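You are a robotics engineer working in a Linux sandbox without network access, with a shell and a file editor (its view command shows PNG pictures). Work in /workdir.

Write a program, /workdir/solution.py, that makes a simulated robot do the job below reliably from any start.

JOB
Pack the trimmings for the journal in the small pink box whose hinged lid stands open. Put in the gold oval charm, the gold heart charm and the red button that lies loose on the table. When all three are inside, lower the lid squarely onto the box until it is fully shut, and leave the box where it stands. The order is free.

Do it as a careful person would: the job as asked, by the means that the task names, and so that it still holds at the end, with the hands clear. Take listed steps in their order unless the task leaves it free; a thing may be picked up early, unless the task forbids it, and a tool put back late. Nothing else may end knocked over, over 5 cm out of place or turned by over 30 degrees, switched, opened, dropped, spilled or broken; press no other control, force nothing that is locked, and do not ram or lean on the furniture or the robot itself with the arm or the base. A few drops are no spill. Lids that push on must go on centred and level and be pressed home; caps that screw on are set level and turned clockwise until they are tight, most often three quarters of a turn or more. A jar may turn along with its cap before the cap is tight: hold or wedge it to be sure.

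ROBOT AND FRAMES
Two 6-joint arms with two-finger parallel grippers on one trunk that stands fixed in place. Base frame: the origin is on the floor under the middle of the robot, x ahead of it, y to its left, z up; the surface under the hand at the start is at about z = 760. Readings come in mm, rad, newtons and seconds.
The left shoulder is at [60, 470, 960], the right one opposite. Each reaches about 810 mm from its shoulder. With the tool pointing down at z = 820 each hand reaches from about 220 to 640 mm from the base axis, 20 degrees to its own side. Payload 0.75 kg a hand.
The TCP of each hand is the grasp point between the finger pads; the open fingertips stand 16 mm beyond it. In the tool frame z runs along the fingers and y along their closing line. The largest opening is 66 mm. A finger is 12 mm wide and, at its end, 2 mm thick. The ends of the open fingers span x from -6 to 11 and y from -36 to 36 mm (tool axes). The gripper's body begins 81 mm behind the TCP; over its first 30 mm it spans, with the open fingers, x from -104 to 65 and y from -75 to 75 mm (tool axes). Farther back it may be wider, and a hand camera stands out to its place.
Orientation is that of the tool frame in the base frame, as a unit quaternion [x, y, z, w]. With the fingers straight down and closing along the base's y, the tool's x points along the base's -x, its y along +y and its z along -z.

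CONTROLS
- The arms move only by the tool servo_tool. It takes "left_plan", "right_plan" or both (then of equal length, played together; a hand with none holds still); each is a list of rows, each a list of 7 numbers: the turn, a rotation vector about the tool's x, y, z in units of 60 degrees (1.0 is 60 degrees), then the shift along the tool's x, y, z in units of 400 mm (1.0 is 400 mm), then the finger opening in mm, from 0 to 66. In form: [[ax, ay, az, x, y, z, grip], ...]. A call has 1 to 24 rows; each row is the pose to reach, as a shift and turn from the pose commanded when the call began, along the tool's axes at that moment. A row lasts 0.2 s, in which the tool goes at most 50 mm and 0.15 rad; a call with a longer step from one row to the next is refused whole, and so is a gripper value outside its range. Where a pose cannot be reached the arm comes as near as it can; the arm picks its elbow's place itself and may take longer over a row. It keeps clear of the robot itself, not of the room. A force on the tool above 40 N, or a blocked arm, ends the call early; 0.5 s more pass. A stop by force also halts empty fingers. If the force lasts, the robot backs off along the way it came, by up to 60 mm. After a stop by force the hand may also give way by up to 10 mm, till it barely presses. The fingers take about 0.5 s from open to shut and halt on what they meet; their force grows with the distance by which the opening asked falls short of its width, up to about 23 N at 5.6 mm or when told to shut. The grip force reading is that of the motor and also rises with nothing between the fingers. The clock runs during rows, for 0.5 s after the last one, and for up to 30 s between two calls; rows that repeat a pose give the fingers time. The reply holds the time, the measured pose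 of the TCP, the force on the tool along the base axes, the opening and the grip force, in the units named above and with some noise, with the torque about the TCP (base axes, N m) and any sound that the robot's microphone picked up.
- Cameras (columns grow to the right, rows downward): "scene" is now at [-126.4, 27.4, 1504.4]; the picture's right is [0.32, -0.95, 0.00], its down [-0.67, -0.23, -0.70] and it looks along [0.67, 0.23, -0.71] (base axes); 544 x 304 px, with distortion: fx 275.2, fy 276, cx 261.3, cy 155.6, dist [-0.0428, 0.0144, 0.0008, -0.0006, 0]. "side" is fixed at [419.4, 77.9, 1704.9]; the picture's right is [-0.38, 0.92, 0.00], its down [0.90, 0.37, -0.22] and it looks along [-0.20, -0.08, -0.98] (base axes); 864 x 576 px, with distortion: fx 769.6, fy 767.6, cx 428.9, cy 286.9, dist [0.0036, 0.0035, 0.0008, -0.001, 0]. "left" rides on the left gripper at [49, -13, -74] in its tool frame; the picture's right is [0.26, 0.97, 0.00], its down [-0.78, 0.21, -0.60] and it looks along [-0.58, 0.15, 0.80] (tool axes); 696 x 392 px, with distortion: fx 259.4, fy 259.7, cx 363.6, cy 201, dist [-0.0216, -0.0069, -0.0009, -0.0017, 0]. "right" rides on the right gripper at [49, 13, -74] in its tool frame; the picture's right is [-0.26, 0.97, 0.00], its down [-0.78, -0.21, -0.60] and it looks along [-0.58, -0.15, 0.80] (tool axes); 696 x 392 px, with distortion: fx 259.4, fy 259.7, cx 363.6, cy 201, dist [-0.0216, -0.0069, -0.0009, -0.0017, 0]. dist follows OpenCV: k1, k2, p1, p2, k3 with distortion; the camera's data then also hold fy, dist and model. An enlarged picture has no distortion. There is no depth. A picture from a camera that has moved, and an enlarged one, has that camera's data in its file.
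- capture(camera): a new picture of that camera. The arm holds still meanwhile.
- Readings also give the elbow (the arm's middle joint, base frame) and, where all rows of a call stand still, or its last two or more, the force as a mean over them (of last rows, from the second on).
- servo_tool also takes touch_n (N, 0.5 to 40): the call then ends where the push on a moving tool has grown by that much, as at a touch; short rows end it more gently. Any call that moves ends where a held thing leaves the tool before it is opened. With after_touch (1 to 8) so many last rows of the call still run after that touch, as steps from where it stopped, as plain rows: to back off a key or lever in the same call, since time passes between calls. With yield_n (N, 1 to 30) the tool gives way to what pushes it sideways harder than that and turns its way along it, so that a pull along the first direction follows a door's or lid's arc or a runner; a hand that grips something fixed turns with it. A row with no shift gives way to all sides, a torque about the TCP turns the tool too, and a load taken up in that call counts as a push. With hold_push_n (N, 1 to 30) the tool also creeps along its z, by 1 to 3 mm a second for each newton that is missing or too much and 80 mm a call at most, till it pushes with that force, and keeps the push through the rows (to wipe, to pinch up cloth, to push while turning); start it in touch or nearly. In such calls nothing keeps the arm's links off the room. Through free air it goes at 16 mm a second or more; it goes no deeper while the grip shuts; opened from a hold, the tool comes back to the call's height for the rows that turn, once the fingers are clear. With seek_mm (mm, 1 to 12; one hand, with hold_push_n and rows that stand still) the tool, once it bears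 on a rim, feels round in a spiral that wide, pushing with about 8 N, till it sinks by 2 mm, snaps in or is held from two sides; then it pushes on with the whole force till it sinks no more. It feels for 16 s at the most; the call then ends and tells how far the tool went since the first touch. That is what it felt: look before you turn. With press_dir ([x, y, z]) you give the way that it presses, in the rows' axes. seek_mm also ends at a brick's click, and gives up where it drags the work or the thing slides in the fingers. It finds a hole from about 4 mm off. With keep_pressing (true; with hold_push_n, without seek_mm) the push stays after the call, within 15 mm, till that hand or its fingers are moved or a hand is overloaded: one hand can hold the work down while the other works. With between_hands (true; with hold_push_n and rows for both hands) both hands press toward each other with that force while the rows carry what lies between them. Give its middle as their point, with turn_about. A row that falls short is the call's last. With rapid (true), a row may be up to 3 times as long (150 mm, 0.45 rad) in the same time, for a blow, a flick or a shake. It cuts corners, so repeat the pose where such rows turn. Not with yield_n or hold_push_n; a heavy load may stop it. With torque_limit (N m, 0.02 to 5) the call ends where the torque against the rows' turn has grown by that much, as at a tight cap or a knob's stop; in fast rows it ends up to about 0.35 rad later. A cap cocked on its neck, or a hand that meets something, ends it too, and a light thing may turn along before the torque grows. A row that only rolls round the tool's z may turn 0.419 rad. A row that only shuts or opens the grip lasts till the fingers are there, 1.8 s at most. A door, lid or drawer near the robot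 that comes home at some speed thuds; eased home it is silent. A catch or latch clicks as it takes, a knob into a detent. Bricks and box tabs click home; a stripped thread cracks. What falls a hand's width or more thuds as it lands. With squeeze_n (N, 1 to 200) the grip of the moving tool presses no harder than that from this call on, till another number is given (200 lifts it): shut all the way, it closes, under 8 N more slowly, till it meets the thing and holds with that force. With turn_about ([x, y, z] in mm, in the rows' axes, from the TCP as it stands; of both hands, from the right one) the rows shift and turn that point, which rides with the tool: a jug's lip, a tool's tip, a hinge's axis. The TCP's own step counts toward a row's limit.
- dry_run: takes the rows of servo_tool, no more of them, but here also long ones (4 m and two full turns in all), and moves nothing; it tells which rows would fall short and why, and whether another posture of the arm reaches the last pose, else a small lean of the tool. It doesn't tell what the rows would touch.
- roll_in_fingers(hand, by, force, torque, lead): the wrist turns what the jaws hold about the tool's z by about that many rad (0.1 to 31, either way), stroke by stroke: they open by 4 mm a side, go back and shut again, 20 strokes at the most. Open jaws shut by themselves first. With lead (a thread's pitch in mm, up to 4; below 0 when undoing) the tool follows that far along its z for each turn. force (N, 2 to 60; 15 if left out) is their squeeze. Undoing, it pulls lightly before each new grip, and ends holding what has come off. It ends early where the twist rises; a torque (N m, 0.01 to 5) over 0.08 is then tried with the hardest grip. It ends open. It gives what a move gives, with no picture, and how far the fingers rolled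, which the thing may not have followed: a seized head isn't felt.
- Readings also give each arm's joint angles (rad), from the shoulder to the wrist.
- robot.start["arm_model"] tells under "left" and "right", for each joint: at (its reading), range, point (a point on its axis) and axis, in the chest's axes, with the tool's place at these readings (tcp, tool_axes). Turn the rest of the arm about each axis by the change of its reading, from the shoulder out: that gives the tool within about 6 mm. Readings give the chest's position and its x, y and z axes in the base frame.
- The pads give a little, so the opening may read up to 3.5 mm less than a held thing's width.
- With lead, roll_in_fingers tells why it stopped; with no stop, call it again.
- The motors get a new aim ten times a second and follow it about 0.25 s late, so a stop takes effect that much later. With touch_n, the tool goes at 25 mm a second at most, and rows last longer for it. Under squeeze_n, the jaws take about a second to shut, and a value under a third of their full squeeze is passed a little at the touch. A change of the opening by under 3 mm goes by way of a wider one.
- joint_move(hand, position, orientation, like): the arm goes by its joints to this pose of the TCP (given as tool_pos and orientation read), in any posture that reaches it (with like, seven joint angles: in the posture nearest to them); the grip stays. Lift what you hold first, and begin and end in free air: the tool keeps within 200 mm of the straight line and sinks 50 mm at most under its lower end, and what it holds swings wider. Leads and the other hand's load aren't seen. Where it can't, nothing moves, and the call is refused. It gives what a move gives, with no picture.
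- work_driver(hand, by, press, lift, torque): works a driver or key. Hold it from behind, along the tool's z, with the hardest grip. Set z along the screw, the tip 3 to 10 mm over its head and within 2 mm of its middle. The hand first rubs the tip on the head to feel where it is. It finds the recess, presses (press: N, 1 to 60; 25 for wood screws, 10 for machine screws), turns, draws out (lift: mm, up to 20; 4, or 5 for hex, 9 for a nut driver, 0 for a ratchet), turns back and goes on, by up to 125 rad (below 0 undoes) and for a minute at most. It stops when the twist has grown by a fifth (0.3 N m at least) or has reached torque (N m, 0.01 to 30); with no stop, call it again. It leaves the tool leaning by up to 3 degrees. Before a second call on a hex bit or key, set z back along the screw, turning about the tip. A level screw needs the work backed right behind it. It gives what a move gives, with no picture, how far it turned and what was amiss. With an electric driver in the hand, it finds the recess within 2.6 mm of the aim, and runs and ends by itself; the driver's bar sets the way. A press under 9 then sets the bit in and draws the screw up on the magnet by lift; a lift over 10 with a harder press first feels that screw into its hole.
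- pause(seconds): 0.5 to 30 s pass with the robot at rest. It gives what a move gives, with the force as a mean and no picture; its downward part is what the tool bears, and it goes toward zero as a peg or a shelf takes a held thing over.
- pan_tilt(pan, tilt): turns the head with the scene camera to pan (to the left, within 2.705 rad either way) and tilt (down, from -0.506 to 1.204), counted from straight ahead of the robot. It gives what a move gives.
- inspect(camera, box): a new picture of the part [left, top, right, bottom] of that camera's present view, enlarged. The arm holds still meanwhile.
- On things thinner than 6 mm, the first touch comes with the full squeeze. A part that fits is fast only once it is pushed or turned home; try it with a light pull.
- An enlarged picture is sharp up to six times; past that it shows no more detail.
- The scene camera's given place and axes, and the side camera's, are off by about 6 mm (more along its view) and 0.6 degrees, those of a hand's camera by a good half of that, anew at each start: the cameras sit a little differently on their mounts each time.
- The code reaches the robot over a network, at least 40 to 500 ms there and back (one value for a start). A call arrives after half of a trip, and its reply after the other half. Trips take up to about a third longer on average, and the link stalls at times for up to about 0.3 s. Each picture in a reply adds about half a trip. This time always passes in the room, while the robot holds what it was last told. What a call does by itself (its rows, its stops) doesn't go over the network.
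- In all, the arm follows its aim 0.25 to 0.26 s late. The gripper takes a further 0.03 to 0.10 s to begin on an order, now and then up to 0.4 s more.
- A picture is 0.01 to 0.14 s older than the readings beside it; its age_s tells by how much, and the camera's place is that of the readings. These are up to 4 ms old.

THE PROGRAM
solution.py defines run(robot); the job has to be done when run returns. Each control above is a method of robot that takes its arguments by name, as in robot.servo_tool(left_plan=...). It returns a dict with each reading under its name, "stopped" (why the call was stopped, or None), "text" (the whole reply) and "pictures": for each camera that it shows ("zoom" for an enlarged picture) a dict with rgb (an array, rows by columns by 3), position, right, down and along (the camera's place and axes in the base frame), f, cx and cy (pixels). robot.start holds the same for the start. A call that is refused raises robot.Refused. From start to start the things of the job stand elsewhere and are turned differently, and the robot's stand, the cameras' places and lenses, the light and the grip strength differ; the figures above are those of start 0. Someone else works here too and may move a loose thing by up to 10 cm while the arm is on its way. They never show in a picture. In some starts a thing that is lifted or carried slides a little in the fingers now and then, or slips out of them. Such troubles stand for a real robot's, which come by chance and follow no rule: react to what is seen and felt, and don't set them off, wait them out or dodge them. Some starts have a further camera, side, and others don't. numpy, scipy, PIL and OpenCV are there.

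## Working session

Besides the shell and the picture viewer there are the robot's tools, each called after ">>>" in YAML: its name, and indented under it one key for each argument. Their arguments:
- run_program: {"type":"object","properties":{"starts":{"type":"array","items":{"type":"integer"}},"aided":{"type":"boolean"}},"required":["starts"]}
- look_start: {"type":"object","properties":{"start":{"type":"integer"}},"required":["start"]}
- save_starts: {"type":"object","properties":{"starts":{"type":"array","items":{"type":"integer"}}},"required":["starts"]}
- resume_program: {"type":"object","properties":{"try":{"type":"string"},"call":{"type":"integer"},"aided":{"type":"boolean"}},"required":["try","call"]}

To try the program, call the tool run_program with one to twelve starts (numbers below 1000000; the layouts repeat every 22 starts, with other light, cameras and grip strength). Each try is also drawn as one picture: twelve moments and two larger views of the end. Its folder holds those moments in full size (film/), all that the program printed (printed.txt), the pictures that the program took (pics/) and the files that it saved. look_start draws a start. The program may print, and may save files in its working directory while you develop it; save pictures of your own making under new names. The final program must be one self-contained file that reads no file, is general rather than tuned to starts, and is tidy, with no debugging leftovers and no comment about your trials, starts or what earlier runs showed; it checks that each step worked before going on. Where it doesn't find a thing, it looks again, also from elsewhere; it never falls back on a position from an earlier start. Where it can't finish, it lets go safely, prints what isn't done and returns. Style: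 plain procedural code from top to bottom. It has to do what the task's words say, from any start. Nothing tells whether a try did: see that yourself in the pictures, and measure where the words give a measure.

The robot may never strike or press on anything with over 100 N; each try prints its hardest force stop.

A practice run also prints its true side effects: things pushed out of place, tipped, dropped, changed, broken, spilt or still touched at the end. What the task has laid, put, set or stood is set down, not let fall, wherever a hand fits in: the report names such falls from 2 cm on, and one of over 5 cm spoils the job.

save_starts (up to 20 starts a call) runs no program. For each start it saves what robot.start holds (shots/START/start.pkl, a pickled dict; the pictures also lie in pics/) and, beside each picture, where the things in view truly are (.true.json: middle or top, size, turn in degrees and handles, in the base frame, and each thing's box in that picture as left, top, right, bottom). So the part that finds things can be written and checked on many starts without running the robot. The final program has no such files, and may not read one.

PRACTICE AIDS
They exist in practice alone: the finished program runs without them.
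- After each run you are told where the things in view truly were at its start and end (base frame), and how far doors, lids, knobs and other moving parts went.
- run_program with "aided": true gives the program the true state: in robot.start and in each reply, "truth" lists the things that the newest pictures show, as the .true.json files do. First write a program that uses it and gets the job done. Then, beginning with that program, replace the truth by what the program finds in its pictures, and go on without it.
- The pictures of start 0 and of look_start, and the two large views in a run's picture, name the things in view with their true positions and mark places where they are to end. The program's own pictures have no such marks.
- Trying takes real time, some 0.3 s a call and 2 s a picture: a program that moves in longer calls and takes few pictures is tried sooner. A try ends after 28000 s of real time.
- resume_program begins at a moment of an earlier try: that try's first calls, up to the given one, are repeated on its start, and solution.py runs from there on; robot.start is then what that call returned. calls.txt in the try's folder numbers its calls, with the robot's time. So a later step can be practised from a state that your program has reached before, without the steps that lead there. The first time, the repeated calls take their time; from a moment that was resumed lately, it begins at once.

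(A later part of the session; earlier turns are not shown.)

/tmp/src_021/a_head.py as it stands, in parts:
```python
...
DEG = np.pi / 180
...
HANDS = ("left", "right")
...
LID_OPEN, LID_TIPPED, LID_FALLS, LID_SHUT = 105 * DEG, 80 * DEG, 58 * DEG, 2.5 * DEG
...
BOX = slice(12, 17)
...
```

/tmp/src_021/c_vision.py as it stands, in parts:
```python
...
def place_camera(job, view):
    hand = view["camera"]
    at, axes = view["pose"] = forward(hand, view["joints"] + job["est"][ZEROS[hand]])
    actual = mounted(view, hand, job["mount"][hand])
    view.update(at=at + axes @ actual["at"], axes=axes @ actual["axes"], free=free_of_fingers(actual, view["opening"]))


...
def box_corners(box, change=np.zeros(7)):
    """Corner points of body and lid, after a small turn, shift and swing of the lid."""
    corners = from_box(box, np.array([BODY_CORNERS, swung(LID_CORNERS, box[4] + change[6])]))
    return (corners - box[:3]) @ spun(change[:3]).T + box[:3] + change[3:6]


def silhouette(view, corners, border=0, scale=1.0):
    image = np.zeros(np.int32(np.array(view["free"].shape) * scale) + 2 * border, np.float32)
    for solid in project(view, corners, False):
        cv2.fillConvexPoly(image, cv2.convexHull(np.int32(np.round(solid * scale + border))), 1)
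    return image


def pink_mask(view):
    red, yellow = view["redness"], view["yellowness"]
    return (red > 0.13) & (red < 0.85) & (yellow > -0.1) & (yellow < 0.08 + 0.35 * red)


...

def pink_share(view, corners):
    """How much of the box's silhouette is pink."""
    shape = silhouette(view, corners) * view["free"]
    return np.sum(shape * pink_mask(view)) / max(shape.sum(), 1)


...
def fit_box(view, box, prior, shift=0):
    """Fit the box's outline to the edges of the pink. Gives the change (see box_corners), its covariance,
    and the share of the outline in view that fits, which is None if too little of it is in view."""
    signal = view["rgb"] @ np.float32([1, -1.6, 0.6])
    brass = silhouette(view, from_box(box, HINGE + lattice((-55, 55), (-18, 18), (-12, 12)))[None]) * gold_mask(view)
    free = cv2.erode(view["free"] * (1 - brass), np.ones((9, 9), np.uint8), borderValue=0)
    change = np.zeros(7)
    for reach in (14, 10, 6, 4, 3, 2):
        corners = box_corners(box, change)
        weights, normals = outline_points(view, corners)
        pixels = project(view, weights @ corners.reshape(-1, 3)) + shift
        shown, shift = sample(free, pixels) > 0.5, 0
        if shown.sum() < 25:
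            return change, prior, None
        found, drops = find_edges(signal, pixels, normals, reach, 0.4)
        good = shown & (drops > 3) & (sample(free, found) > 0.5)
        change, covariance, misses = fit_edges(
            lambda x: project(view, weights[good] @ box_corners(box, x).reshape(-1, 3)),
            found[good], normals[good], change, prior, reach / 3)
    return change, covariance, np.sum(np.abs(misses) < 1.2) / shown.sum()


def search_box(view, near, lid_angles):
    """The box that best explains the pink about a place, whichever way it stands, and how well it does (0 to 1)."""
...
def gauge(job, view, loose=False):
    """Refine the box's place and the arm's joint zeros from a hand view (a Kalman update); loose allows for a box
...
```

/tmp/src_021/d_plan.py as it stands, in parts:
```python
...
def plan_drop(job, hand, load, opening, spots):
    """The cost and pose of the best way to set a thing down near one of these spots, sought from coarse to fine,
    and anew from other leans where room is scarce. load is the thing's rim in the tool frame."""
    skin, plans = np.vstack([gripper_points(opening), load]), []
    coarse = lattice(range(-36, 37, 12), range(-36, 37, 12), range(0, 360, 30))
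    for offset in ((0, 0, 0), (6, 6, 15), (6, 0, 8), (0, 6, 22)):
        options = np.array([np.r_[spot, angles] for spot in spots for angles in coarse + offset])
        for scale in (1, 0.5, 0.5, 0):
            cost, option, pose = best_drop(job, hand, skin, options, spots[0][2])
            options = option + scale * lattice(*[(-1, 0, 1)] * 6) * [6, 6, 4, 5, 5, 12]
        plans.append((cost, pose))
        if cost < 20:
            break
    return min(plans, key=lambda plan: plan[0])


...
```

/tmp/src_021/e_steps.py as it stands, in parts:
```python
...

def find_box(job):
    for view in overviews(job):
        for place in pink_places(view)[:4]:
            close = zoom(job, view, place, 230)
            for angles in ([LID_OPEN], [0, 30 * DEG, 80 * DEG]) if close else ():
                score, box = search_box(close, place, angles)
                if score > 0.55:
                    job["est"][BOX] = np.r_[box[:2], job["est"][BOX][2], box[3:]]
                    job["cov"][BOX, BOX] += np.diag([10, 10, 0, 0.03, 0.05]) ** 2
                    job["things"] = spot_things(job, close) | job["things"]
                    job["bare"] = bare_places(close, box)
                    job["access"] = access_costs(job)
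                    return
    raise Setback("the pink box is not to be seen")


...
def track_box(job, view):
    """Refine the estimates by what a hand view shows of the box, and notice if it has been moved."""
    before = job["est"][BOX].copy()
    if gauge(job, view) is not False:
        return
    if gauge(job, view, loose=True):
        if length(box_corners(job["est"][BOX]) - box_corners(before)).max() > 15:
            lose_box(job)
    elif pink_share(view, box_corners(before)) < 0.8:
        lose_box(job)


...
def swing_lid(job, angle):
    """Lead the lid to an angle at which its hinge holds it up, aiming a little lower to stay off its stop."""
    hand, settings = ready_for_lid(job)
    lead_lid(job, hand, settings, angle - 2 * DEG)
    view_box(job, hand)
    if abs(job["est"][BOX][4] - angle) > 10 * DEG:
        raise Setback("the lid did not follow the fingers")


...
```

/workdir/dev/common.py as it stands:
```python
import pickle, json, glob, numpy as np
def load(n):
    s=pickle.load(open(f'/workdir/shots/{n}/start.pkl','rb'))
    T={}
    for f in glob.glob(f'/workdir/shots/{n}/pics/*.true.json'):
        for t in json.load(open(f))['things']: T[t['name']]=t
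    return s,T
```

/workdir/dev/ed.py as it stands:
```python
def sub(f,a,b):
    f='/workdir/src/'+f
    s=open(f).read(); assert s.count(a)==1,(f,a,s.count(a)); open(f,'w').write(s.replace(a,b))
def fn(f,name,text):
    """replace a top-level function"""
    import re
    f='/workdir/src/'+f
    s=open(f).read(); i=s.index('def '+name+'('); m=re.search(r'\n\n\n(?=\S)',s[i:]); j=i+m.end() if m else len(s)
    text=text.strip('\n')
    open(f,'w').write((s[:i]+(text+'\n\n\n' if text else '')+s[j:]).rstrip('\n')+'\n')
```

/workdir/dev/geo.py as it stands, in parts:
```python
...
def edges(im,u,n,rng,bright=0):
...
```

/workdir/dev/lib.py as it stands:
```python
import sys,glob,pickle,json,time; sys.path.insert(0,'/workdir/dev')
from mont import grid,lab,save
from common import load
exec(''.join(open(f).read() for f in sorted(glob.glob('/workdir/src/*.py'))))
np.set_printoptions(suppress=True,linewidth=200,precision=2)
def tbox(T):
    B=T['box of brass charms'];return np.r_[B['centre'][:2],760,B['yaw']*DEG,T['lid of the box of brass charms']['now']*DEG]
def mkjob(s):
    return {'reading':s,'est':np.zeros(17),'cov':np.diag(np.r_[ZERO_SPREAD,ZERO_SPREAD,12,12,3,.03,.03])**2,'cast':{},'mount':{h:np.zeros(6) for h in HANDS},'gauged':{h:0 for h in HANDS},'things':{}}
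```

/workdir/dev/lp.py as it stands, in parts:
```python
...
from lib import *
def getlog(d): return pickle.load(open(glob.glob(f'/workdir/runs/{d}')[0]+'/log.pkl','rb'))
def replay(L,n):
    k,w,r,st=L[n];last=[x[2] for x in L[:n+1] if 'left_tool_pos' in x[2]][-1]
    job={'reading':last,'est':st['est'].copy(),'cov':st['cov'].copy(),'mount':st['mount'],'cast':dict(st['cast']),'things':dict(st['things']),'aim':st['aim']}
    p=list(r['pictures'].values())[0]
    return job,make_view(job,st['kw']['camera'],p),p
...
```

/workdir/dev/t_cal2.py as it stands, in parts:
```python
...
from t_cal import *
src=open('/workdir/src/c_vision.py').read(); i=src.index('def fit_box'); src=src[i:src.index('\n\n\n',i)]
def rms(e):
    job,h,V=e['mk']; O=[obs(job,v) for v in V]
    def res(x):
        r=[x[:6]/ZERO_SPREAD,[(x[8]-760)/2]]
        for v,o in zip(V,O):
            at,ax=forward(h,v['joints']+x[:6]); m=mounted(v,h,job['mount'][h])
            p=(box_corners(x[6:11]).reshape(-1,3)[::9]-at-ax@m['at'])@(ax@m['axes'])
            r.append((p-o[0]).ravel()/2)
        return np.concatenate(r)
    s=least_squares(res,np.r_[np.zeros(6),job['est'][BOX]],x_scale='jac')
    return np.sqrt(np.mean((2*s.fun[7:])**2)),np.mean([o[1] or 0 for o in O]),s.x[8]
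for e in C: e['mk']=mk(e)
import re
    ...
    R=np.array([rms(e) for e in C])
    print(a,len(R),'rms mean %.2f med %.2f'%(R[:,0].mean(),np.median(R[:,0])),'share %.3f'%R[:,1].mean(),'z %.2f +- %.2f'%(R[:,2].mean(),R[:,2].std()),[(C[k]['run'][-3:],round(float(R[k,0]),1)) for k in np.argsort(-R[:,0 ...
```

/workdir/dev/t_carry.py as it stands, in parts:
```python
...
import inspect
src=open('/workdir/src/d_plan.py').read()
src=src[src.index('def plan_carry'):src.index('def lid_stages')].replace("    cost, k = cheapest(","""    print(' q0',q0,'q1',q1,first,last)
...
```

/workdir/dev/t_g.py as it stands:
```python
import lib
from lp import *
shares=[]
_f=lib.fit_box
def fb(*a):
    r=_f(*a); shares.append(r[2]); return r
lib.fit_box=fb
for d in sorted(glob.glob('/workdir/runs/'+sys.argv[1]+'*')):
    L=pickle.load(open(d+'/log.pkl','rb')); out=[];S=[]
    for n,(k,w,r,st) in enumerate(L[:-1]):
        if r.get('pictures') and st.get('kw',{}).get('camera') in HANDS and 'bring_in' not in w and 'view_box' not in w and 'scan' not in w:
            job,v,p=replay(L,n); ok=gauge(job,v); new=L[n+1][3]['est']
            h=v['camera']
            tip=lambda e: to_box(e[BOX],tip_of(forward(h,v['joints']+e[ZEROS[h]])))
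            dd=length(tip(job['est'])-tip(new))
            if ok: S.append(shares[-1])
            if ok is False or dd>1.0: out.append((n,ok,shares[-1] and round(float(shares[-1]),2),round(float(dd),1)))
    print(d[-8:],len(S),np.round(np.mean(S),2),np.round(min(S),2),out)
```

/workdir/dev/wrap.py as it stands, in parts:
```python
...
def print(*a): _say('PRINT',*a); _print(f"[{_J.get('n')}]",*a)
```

View /workdir/dev/m.png

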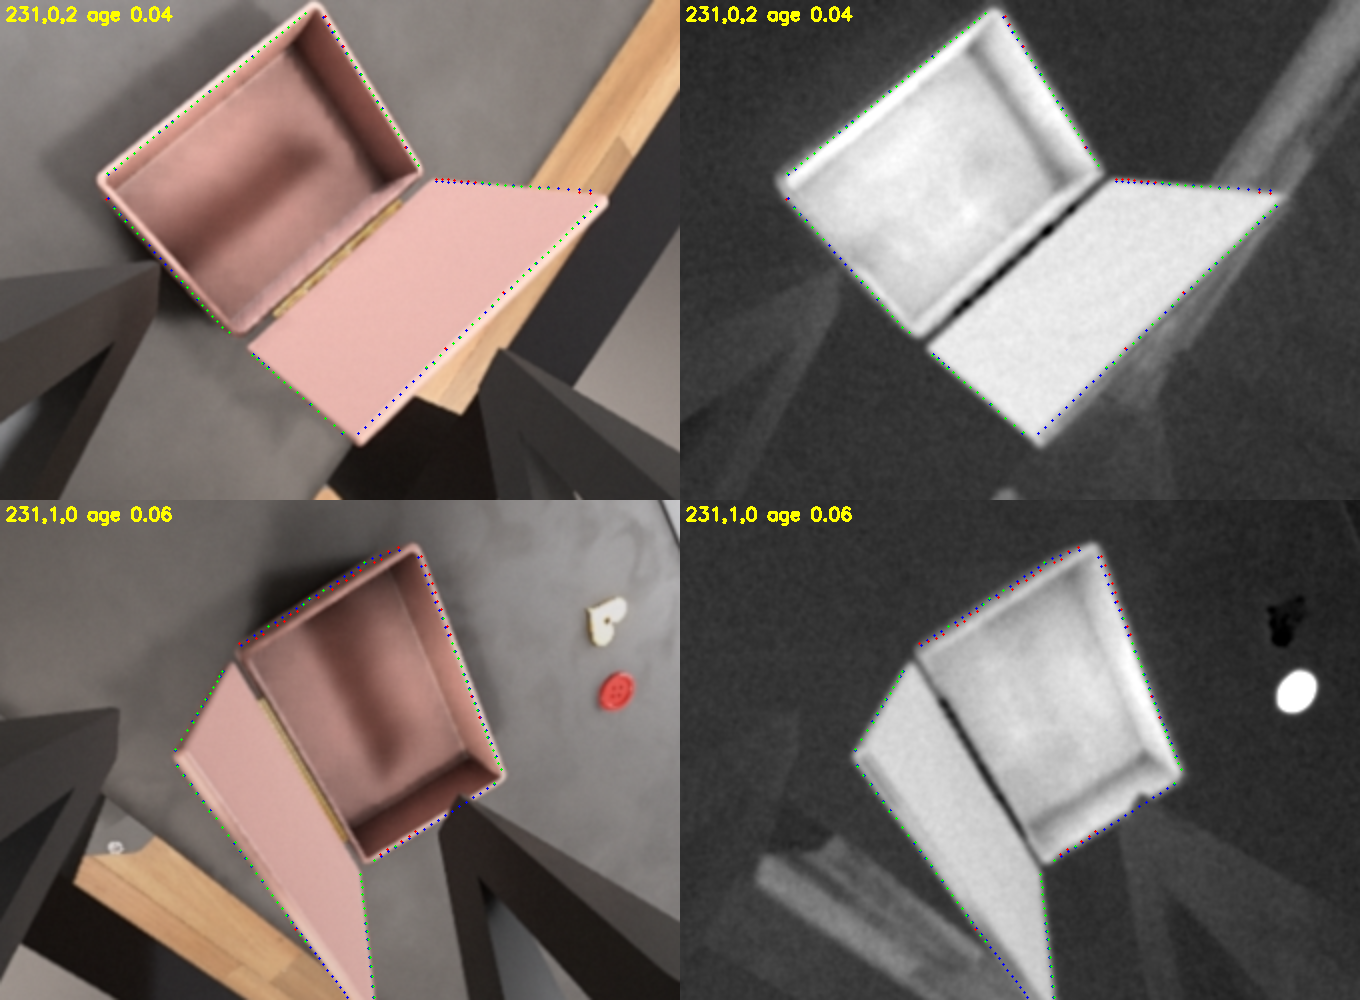

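```bash
cd /workdir/dev; export OMP_NUM_THREADS=1; time python t_cal2.py "chroma+0.5*np.maximum(G-190,0)" "chroma+0.7*np.maximum(G-190,0)" "chroma+0.5*np.maximum(G-175,0)" "chroma+0.6*np.maximum(view['rgb'][...,2]-175,0)" "chroma+0.4*np.maximum(view['rgb'][...,2]-160,0)" "chroma+0.6*np.minimum(hat(21),np.maximum(G-175,0))" "chroma+0.8*np.minimum(hat(21),np.maximum(G-185,0))"
```

```text
chroma+0.5*np.maximum(G-190,0) 73 rms mean 0.68 med 0.47 share 0.943 z 759.76 +- 0.77 [('120', 11.4), ('120', 2.3), ('231', 1.4), ('115', 1.2), ('231', 1.0), ('118', 0.8), ('109', 0.8), ('110', 0.7)]
chroma+0.7*np.maximum(G-190,0) 73 rms mean 0.65 med 0.47 share 0.941 z 759.73 +- 0.82 [('120', 10.5), ('120', 1.4), ('231', 1.3), ('115', 1.2), ('231', 1.0), ('118', 0.9), ('110', 0.7), ('109', 0.7)]
chroma+0.5*np.maximum(G-175,0) 73 rms mean 0.65 med 0.43 share 0.940 z 759.62 +- 0.83 [('120', 10.9), ('120', 2.4), ('115', 1.2), ('231', 0.9), ('118', 0.8), ('231', 0.8), ('230', 0.8), ('110', 0.8)]
chroma+0.6*np.maximum(view['rgb'][...,2]-175,0) 73 rms mean 0.67 med 0.43 share 0.941 z 759.59 +- 0.91 [('120', 11.7), ('120', 2.5), ('115', 1.2), ('231', 1.1), ('230', 0.9), ('118', 0.8), ('110', 0.8), ('112', 0.8)]
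chroma+0.4*np.maximum(view['rgb'][...,2]-160,0) 73 rms mean 0.66 med 0.43 share 0.941 z 759.53 +- 0.87 [('120', 11.0), ('120', 2.5), ('115', 1.2), ('231', 0.9), ('118', 0.8), ('110', 0.8), ('230', 0.8), ('231', 0.8)]
chroma+0.6*np.minimum(hat(21),np.maximum(G-175,0)) 73 rms mean 0.57 med 0.45 share 0.955 z 759.66 +- 1.22 [('120', 5.1), ('104', 1.9), ('115', 1.2), ('231', 0.9), ('231', 0.9), ('230', 0.8), ('228', 0.7), ('110', 0.7)]
chroma+0.8*np.minimum(hat(21),np.maximum(G-185,0)) 73 rms mean 0.60 med 0.45 share 0.952 z 759.58 +- 1.36 [('120', 5.8), ('120', 3.4), ('231', 1.3), ('115', 1.2), ('231', 0.8), ('110', 0.7), ('118', 0.7), ('228', 0.7)]
real	2m42.018s
user	2m39.961s
sys	0m1.852s
```

```bash
cd /workdir/dev; export OMP_NUM_THREADS=1; sed -i "s/np.mean(\[o\[1\] or 0 for o in O\]),s.x\[8\]/np.mean([o[1] or 0 for o in O]),s.x[8],min(o[1] or 0 for o in O)/; s/,flush=True)/,'LOW',[(C[k]['run'][-3:],round(float(R[k,3]),2)) for k in np.argsort(R[:,3])[:7]],flush=True)/; s/^for e in C: e/C=[e for e in C if '120' not in e['run']]\nfor e in C: e/; s/\[:8\]/[:5]/" t_cal2.py; time python t_cal2.py chroma "chroma+0.5*np.maximum(G-175,0)" "chroma+0.6*np.minimum(hat(21),np.maximum(G-175,0))" "chroma+0.5*np.minimum(2*hat(21),np.maximum(G-175,0))" "chroma+0.5*np.minimum(1.5*hat(15),np.maximum(G-165,0))"  "chroma+0.6*np.maximum(G-175,0)*(cv2.dilate(chroma,np.ones((13,13)))>20)*(hat(21)>15)"
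```

```text
chroma 70 rms mean 0.62 med 0.52 share 0.968 z 759.77 +- 0.87 [('231', 1.7), ('230', 1.4), ('222', 1.4), ('231', 1.4), ('222', 1.3)] LOW [('231', 0.73), ('113', 0.76), ('116', 0.78), ('230', 0.79), ('117', 0.8), ('231', 0.8), ('227', 0.82)]
chroma+0.5*np.maximum(G-175,0) 70 rms mean 0.48 med 0.42 share 0.948 z 759.67 +- 0.76 [('115', 1.2), ('231', 0.9), ('118', 0.8), ('231', 0.8), ('230', 0.8)] LOW [('104', 0.6), ('106', 0.7), ('107', 0.73), ('112', 0.74), ('106', 0.74), ('118', 0.75), ('222', 0.75)]
chroma+0.6*np.minimum(hat(21),np.maximum(G-175,0)) 70 rms mean 0.51 med 0.44 share 0.959 z 759.77 +- 0.97 [('104', 1.9), ('115', 1.2), ('231', 0.9), ('231', 0.9), ('230', 0.8)] LOW [('104', 0.64), ('106', 0.72), ('113', 0.76), ('107', 0.78), ('106', 0.78), ('116', 0.78), ('104', 0.79)]
chroma+0.5*np.minimum(2*hat(21),np.maximum(G-175,0)) 70 rms mean 0.48 med 0.43 share 0.958 z 759.69 +- 0.75 [('115', 1.2), ('231', 0.9), ('231', 0.8), ('230', 0.8), ('110', 0.8)] LOW [('104', 0.66), ('106', 0.74), ('106', 0.75), ('113', 0.76), ('107', 0.76), ('104', 0.79), ('116', 0.79)]
chroma+0.5*np.minimum(1.5*hat(15),np.maximum(G-165,0)) 70 rms mean 0.49 med 0.44 share 0.963 z 759.65 +- 0.78 [('115', 1.2), ('231', 1.0), ('118', 0.8), ('230', 0.8), ('231', 0.8)] LOW [('104', 0.71), ('106', 0.75), ('113', 0.76), ('107', 0.8), ('116', 0.8), ('104', 0.81), ('112', 0.83)]
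chroma+0.6*np.maximum(G-175,0)*(cv2.dilate(chroma,np.ones((13,13)))>20)*(hat(21)>15) 70 rms mean 0.54 med 0.45 share 0.958 z 759.78 +- 0.88 [('109', 2.7), ('115', 1.2), ('112', 1.1), ('231', 0.9), ('111', 0.9)] LOW [('104', 0.7), ('109', 0.71), ('100', 0.73), ('106', 0.73), ('113', 0.76), ('107', 0.76), ('116', 0.78)]
real	2m13.145s
user	2m11.592s
sys	0m1.766s
```

```bash
cd /workdir/dev; export OMP_NUM_THREADS=1; python - <<'E'
from ed import *
sub('c_vision.py','''def pink_share(view, corners):''','''def pinkness(view):
    """How pink each pixel is. Thin bright lines count too, for the light washes out the box's edges."""
    green = np.float32(view["rgb"][..., 1])
    lines = cv2.morphologyEx(green, cv2.MORPH_TOPHAT, cv2.getStructuringElement(cv2.MORPH_ELLIPSE, (15, 15)))
    return view["rgb"] @ np.float32([1, -1.6, 0.6]) + np.clip((green - 165) / 2, 0, 0.75 * lines)


def pink_share(view, corners):''')
sub('c_vision.py','''    signal = view["rgb"] @ np.float32([1, -1.6, 0.6])
''','''    signal = pinkness(view)
''')
sub('e_steps.py','angle - 2 * DEG','angle - 3 * DEG')
E
cat lp.py | head -30; python t_vb2.py; cat > t_sb.py <<'E'
import lib
from lp import *
new=lib.pinkness
old=lambda view: view["rgb"] @ np.float32([1, -1.6, 0.6])
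for d in sorted(glob.glob('/workdir/runs/'+sys.argv[1]+'*')):
    L=pickle.load(open(d+'/log.pkl','rb'))
    for n,(k,w,r,st) in enumerate(L[:-1]):
        if k=='inspect' and 'find_box' in w:
            job,v,p=replay(L,n); b=L[n+1][3]['est'][BOX]; o=[]
            for f in (old,new):
                lib.pinkness=f; s,bx=search_box(v,np.r_[b[:2]+5,760],[LID_OPEN]); o+=['%.2f'%s,bx*[1,1,1,57.3,57.3]]
            print(d[-3:],n,*o)
E
python t_sb.py 020
```

```text
# lp.py RUN COLS SCALE callnumbers... : pictures with model overlay
from lib import *
def getlog(d): return pickle.load(open(glob.glob(f'/workdir/runs/{d}')[0]+'/log.pkl','rb'))
def replay(L,n):
    k,w,r,st=L[n];last=[x[2] for x in L[:n+1] if 'left_tool_pos' in x[2]][-1]
    job={'reading':last,'est':st['est'].copy(),'cov':st['cov'].copy(),'mount':st['mount'],'cast':dict(st['cast']),'things':dict(st['things']),'aim':st['aim']}
    p=list(r['pictures'].values())[0]
    return job,make_view(job,st['kw']['camera'],p),p
if __name__=='__main__':
    L=getlog(sys.argv[1]);ims=[];sc=float(sys.argv[3])
    ns=[n for a in sys.argv[4:] for n in (range(int(a.split('-')[0]),int(a.split('-')[-1])+1))]
    for n in ns:
        if n>=len(L) or not L[n][2].get('pictures') or 'camera' not in L[n][3]['kw']: continue
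        job,v,p=replay(L,n);job['est']=L[min(n+1,len(L)-1)][3]['est']
        if v['camera'] in HANDS: place_camera(job,v)
        im=cv2.resize(p['rgb'],None,fx=sc,fy=sc)
        for s in project(v,box_corners(job['est'][BOX])):
            for q in s: cv2.circle(im,tuple(np.int32(np.clip(q*sc,-5000,5000))),1,(0,255,0),-1)
        ims.append(lab(im,f'{n} {v["camera"]}'))
    save('/workdir/dev/m.png',grid(ims,int(sys.argv[2])))
013_start4 307 -1 0 0 True 0.82 [-3.03  3.27 -1.85  0.21 -0.73]
018_start106 130 104 105 105 True 0.82 [-1.68  2.54  1.15  0.56  0.6 ]
018_start109 232 -7 0 0 True 0.81 [ 6.99 10.31 -0.51  0.61 -6.67]
018_start109 456 -8 0 0 True 0.97 [-1.77  1.64 -1.97 -0.35 -3.52]
019_start131 256 -9 0 0 True 0.84 [ 0.72  2.36 -0.63  0.17 -8.47]
[0.97 0.52]
220 5 0.96 [413.54 -12.57 753.89  67.83 106.01] 0.96 [413.53 -12.63 753.87  67.85 106.03]
221 5 0.92 [359.79  94.82 756.53 294.64 103.86] 0.86 [358.54  94.16 757.85 295.23 104.31]
221 65 0.99 [305.79 180.98 757.58 278.64 103.79] 0.99 [305.79 180.98 757.58 278.64 103.79]
222 5 0.97 [375.27 -42.1  756.95 273.61 103.57] 0.85 [375.53 -42.09 756.67 273.64 105.29]
222 26 0.97 [374.69 -42.08 757.11 273.65 103.4 ] 0.83 [374.47 -41.96 757.59 273.51 106.21]
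223 5 0.95 [384.41  45.22 759.54  23.04 105.34] 0.94 [384.31  44.93 759.85  23.05 105.21]
224 5 0.92 [450.49  91.47 767.73  60.19 104.35] 0.90 [450.5   91.44 767.74  60.18 104.35]
225 5 0.98 [398.38   7.3  760.39  84.87 105.61] 0.98 [398.56   7.38 760.19  84.92 105.55]
226 5 0.96 [455.7    2.66 758.3   81.31 105.34] 0.96 [455.98   2.73 758.    81.37 105.25]
227 5 0.98 [365.29  73.38 763.33 336.62 104.76] 0.97 [365.16  73.36 763.56 336.6  104.63]
228 5 0.77 [404.35  76.2  748.07 244.26 103.46] 0.73 [403.73  76.07 748.96 244.42 105.54]
229 5 0.98 [450.31  -7.05 755.69  63.93 104.87] 0.97 [450.23  -6.98 755.81  64.   104.89]
230 5 0.96 [457.19  30.73 756.57 100.59 105.37] 0.96 [456.87  30.63 756.98 100.53 105.45]
231 5 0.88 [345.13 -76.31 753.13  77.2  106.5 ] 0.94 [344.37 -77.82 754.89  76.33 106.07]
231 45 0.85 [345.06 -76.4  753.32  77.16 106.34] 0.94 [344.21 -78.04 754.59  76.33 106.05]
```

```bash
cd /workdir/dev; export OMP_NUM_THREADS=1; python t_g.py 020 | cut -c1-330
```

```text
start220 16 1.0 0.98 []
start221 12 0.98 0.85 [(60, False, 0.02, 0.0)]
start222 17 0.95 0.8 [(21, False, 0.09, 0.0), (62, False, 0.47, 8.3), (86, True, 0.9, 1.2)]
start223 17 0.94 0.68 []
start224 14 0.95 0.81 []
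start225 14 0.95 0.8 []
start226 17 0.97 0.85 []
start227 21 0.98 0.88 [(21, True, 1.0, 2.0), (107, True, 0.99, 1.6), (115, True, 1.0, 1.7)]
start228 39 0.93 0.84 []
start229 22 0.98 0.86 [(30, True, 1.0, 1.2)]
start230 22 0.9 0.68 []
start231 15 0.96 0.78 [(41, False, 0.2, 12.6)]
```

```bash
cd /workdir/dev; export OMP_NUM_THREADS=1; cat > t_re.py <<'E'
import lib
from lp import *
shares=[]
_f=lib.fit_box
def fb(*a):
    r=_f(*a); shares.append((r[2],r[0]@np.linalg.solve(a[2],r[0]),r[0])); return r
lib.fit_box=fb
for d,upto in (('020_start222',24),('020_start231',44)):
    L=getlog(d)
    ns=[n for n,(k,w,r,st) in enumerate(L[:upto]) if r.get('pictures') and st.get('kw',{}).get('camera') in HANDS]
    job=replay(L,ns[0])[0]; job['mount']=L[ns[4]][3]['mount']; fits=0
    for n in ns:
        j,v,p=replay(L,n); place_camera(job,v); ok=gauge(job,v,loose=not fits); fits+=1
        print(d,n,L[n][1],v['camera'],ok,np.round(shares[-1][:2],2),shares[-1][2]*[57.3,57.3,57.3,1,1,1,57.3],v['joints'])
E
python t_re.py; python lp.py 020_start228 2 1 5; 
```

```text
020_start222 8 pick_up>locate>bring_in>go_to_see>snap left True [0.99 0.01] [ 0.01  0.14 -0.02 -0.13 -0.08  0.28 -0.09] [ 0.87  0.52  1.28  0.19  1.14 -1.79]
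020_start222 11 pick_up>locate>bring_in>go_to_see>snap left True [0.85 0.23] [-0.03  0.09 -0.05  0.16  0.16  0.16 -0.13] [ 1.05  0.53  1.25 -0.12  1.    1.65]
020_start222 13 pick_up>locate>bring_in>go_to_see>snap left True [1.   0.21] [ 0.07  0.03  0.07 -0.44  0.4  -0.43 -0.  ] [0.74 0.68 1.03 0.58 1.32 1.07]
020_start222 17 pick_up>locate>bring_in>go_to_see>snap left True [0.89 0.52] [-0.04 -0.17 -0.06  0.41 -0.86  0.57  0.12] [ 1.25  0.35  1.72 -0.62  0.76 -0.39]Traceback (most recent call last):
  File "/workdir/dev/t_re.py", line 14, in <module>
    print(d,n,L[n][1],v['camera'],ok,np.round(shares[-1][:2],2),shares[-1][2]*[57.3,57.3,57.3,1,1,1,57.3],v['joints'])
                                     ~~~~~~~~^^^^^^^^^^^^^^^^^^
    return _wrapfunc(a, 'round', decimals=decimals, out=out)
    return _wrapit(obj, method, *args, **kwds)
    result = getattr(arr, method)(*args, **kwds)
TypeError: unsupported operand type(s) for *: 'NoneType' and 'float'
```

View /workdir/dev/m.png

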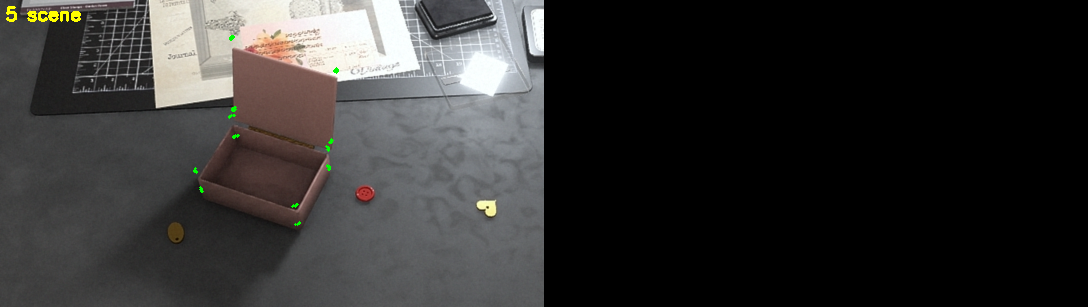

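```bash
cd /workdir/dev; export OMP_NUM_THREADS=1; sed -i 's/shares.append((r\[2\],/shares.append((r[2] or -1,/; s/L\[n\]\[1\],//; s/j,v,p=replay(L,n);/shares.clear(); j,v,p=replay(L,n);/; s/shares\[-1\]/shares[0]/g' t_re.py; python t_re.py;  python lp.py 020_start222 2 1 21; cp m.png m2.png; python lp.py 020_start231 2 1 41; python -c "
import cv2,numpy as np
a=cv2.imread('m2.png');b=cv2.imread('m.png');cv2.imwrite('m.png',np.hstack([a[:,:696],b[:,:696]]))"
```

```text
020_start222 8 left True [0.99 2.28] [-1.74  2.63  1.49 -5.46  1.71  5.18  1.32] [ 0.87  0.52  1.28  0.19  1.14 -1.79]
020_start222 11 left True [0.85 0.77] [ 0.19  0.09 -0.08  1.06  1.12 -0.08 -0.32] [ 1.05  0.53  1.25 -0.12  1.    1.65]
020_start222 13 left True [1.   2.06] [ 0.36  0.12  0.25 -1.24  1.57 -1.44 -0.13] [0.74 0.68 1.03 0.58 1.32 1.07]
020_start222 17 left True [0.87 3.5 ] [-0.06 -0.36 -0.02  0.59 -2.47  1.67  0.51] [ 1.25  0.35  1.72 -0.62  0.76 -0.39]
020_start222 19 left None [-1.  0.] [0. 0. 0. 0. 0. 0. 0.] [ 0.61  0.44  1.35  0.09  1.36 -0.39]
020_start222 21 left None [-1.  0.] [0. 0. 0. 0. 0. 0. 0.] [0.46 0.07 1.96 0.24 0.79 0.44]
020_start231 7 left True [1.   0.64] [-0.63 -0.68  3.19  3.34  0.8   2.59 -1.78] [1.06 0.62 1.08 0.13 1.23 0.5 ]
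020_start231 10 left True [0.87 8.16] [-1.51  0.32 -0.61  1.35 -6.05  0.41  0.46] [ 1.1   0.43  1.44 -0.15  0.92 -2.45]
020_start231 14 left True [0.91 0.64] [-0.09  0.07  0.05 -0.46 -0.24 -0.62 -0.02] [0.95 0.41 1.47 0.4  0.84 2.82]
020_start231 16 left True [0.98 7.96] [ 0.58  0.12 -0.    1.33  1.02  1.85  0.25] [ 1.21  0.59  1.14 -0.18  1.08  2.35]
020_start231 18 left None [-1.  0.] [0. 0. 0. 0. 0. 0. 0.] [ 0.66  0.42  1.41 -0.17  1.11  1.35]
020_start231 21 left None [-1.  0.] [0. 0. 0. 0. 0. 0. 0.] [0.56 0.75 1.13 0.   1.25 0.03]
020_start231 23 left None [-1.  0.] [0. 0. 0. 0. 0. 0. 0.] [0.56 0.8  1.18 0.   1.15 0.04]
020_start231 41 left True [0.91 7.99] [ 0.33 -0.45 -0.41 -2.75  4.78 -4.07 -0.31] [0.51 0.48 1.28 0.   1.36 0.09]
```

View /workdir/dev/m.png

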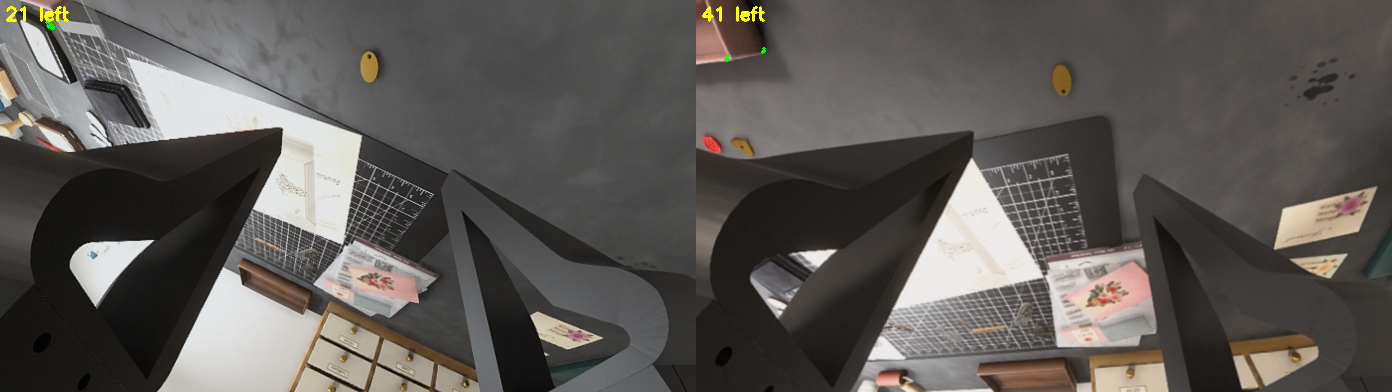

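```bash
cd /workdir/dev; export OMP_NUM_THREADS=1; python - <<'E'
from lp import *
ds=[(k,h,load(k)[0]['pictures'][h] if isinstance(load(k),tuple) else load(k)['pictures'][h]) for k in range(0,20) for h in HANDS]
for k in (222,231): ds.append((k,'left',getlog('020_start%d'%k)[0][2]['pictures']['left']))
r=np.linspace(0,1.87,200)
o=[]
for k,h,p in ds:
    k1,k2=p['dist'][:2]; d=r*(1+k1*r*r+k2*r**4); s=np.gradient(d,r)
    o.append((round(float(d[-1]),2),round(float(d[np.argmax(s<0.6)] if (s<0.6).any() else 9),2),k,h[0],k1,k2,round(p['f'])))
for x in sorted(o)[:9]+o[-2:]: print(x)
E
```

```text
(1.57, 1.45, 0, 'l', np.float64(-0.0216), np.float64(-0.0069), 259)
(1.57, 1.45, 0, 'r', np.float64(-0.0216), np.float64(-0.0069), 259)
(1.57, 1.45, 1, 'l', np.float64(-0.0216), np.float64(-0.0069), 259)
(1.57, 1.45, 1, 'r', np.float64(-0.0216), np.float64(-0.0069), 259)
(1.57, 1.45, 2, 'l', np.float64(-0.0216), np.float64(-0.0069), 259)
(1.57, 1.45, 2, 'r', np.float64(-0.0216), np.float64(-0.0069), 259)
(1.57, 1.45, 3, 'l', np.float64(-0.0216), np.float64(-0.0069), 259)
(1.57, 1.45, 3, 'r', np.float64(-0.0216), np.float64(-0.0069), 259)
(1.57, 1.45, 4, 'l', np.float64(-0.0216), np.float64(-0.0069), 259)
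(1.57, 1.45, 222, 'l', np.float64(-0.0216), np.float64(-0.0069), 259)
(1.57, 1.45, 231, 'l', np.float64(-0.0216), np.float64(-0.0069), 259)
```

```bash
cd /workdir/dev; export OMP_NUM_THREADS=1; python lp.py 020_start222 1 4 21; python -c "
import cv2
cv2.imwrite('m.png',cv2.imread('m.png')[:260,:480])"
```

```text
(no output)
```

View /workdir/dev/m.png

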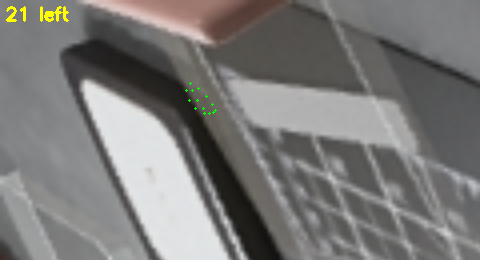

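```bash
cd /workdir/dev; python - <<'E'
from ed import *
fn('c_vision.py','pink_share','''
def pink_share(view, corners, trusted=1):
    """How much of the box's silhouette is pink; so many more pixels are taken as pink, lest a sliver decide."""
    shape = silhouette(view, corners) * view["free"]
    return (np.sum(shape * pink_mask(view)) + trusted) / (shape.sum() + trusted)
''')
sub('e_steps.py','pink_share(view, box_corners(before)) < 0.8','pink_share(view, box_corners(before), 5000) < 0.82')
sub('d_plan.py','if cost < 20:','if cost < 10:')
E
cd ..; dev/build.sh wrap; df -h /workdir | tail -1; du -sh runs
```

```text
1578 lines
/dev/vda        252G  6.9G   75G   9% /
5.0G	runs
```

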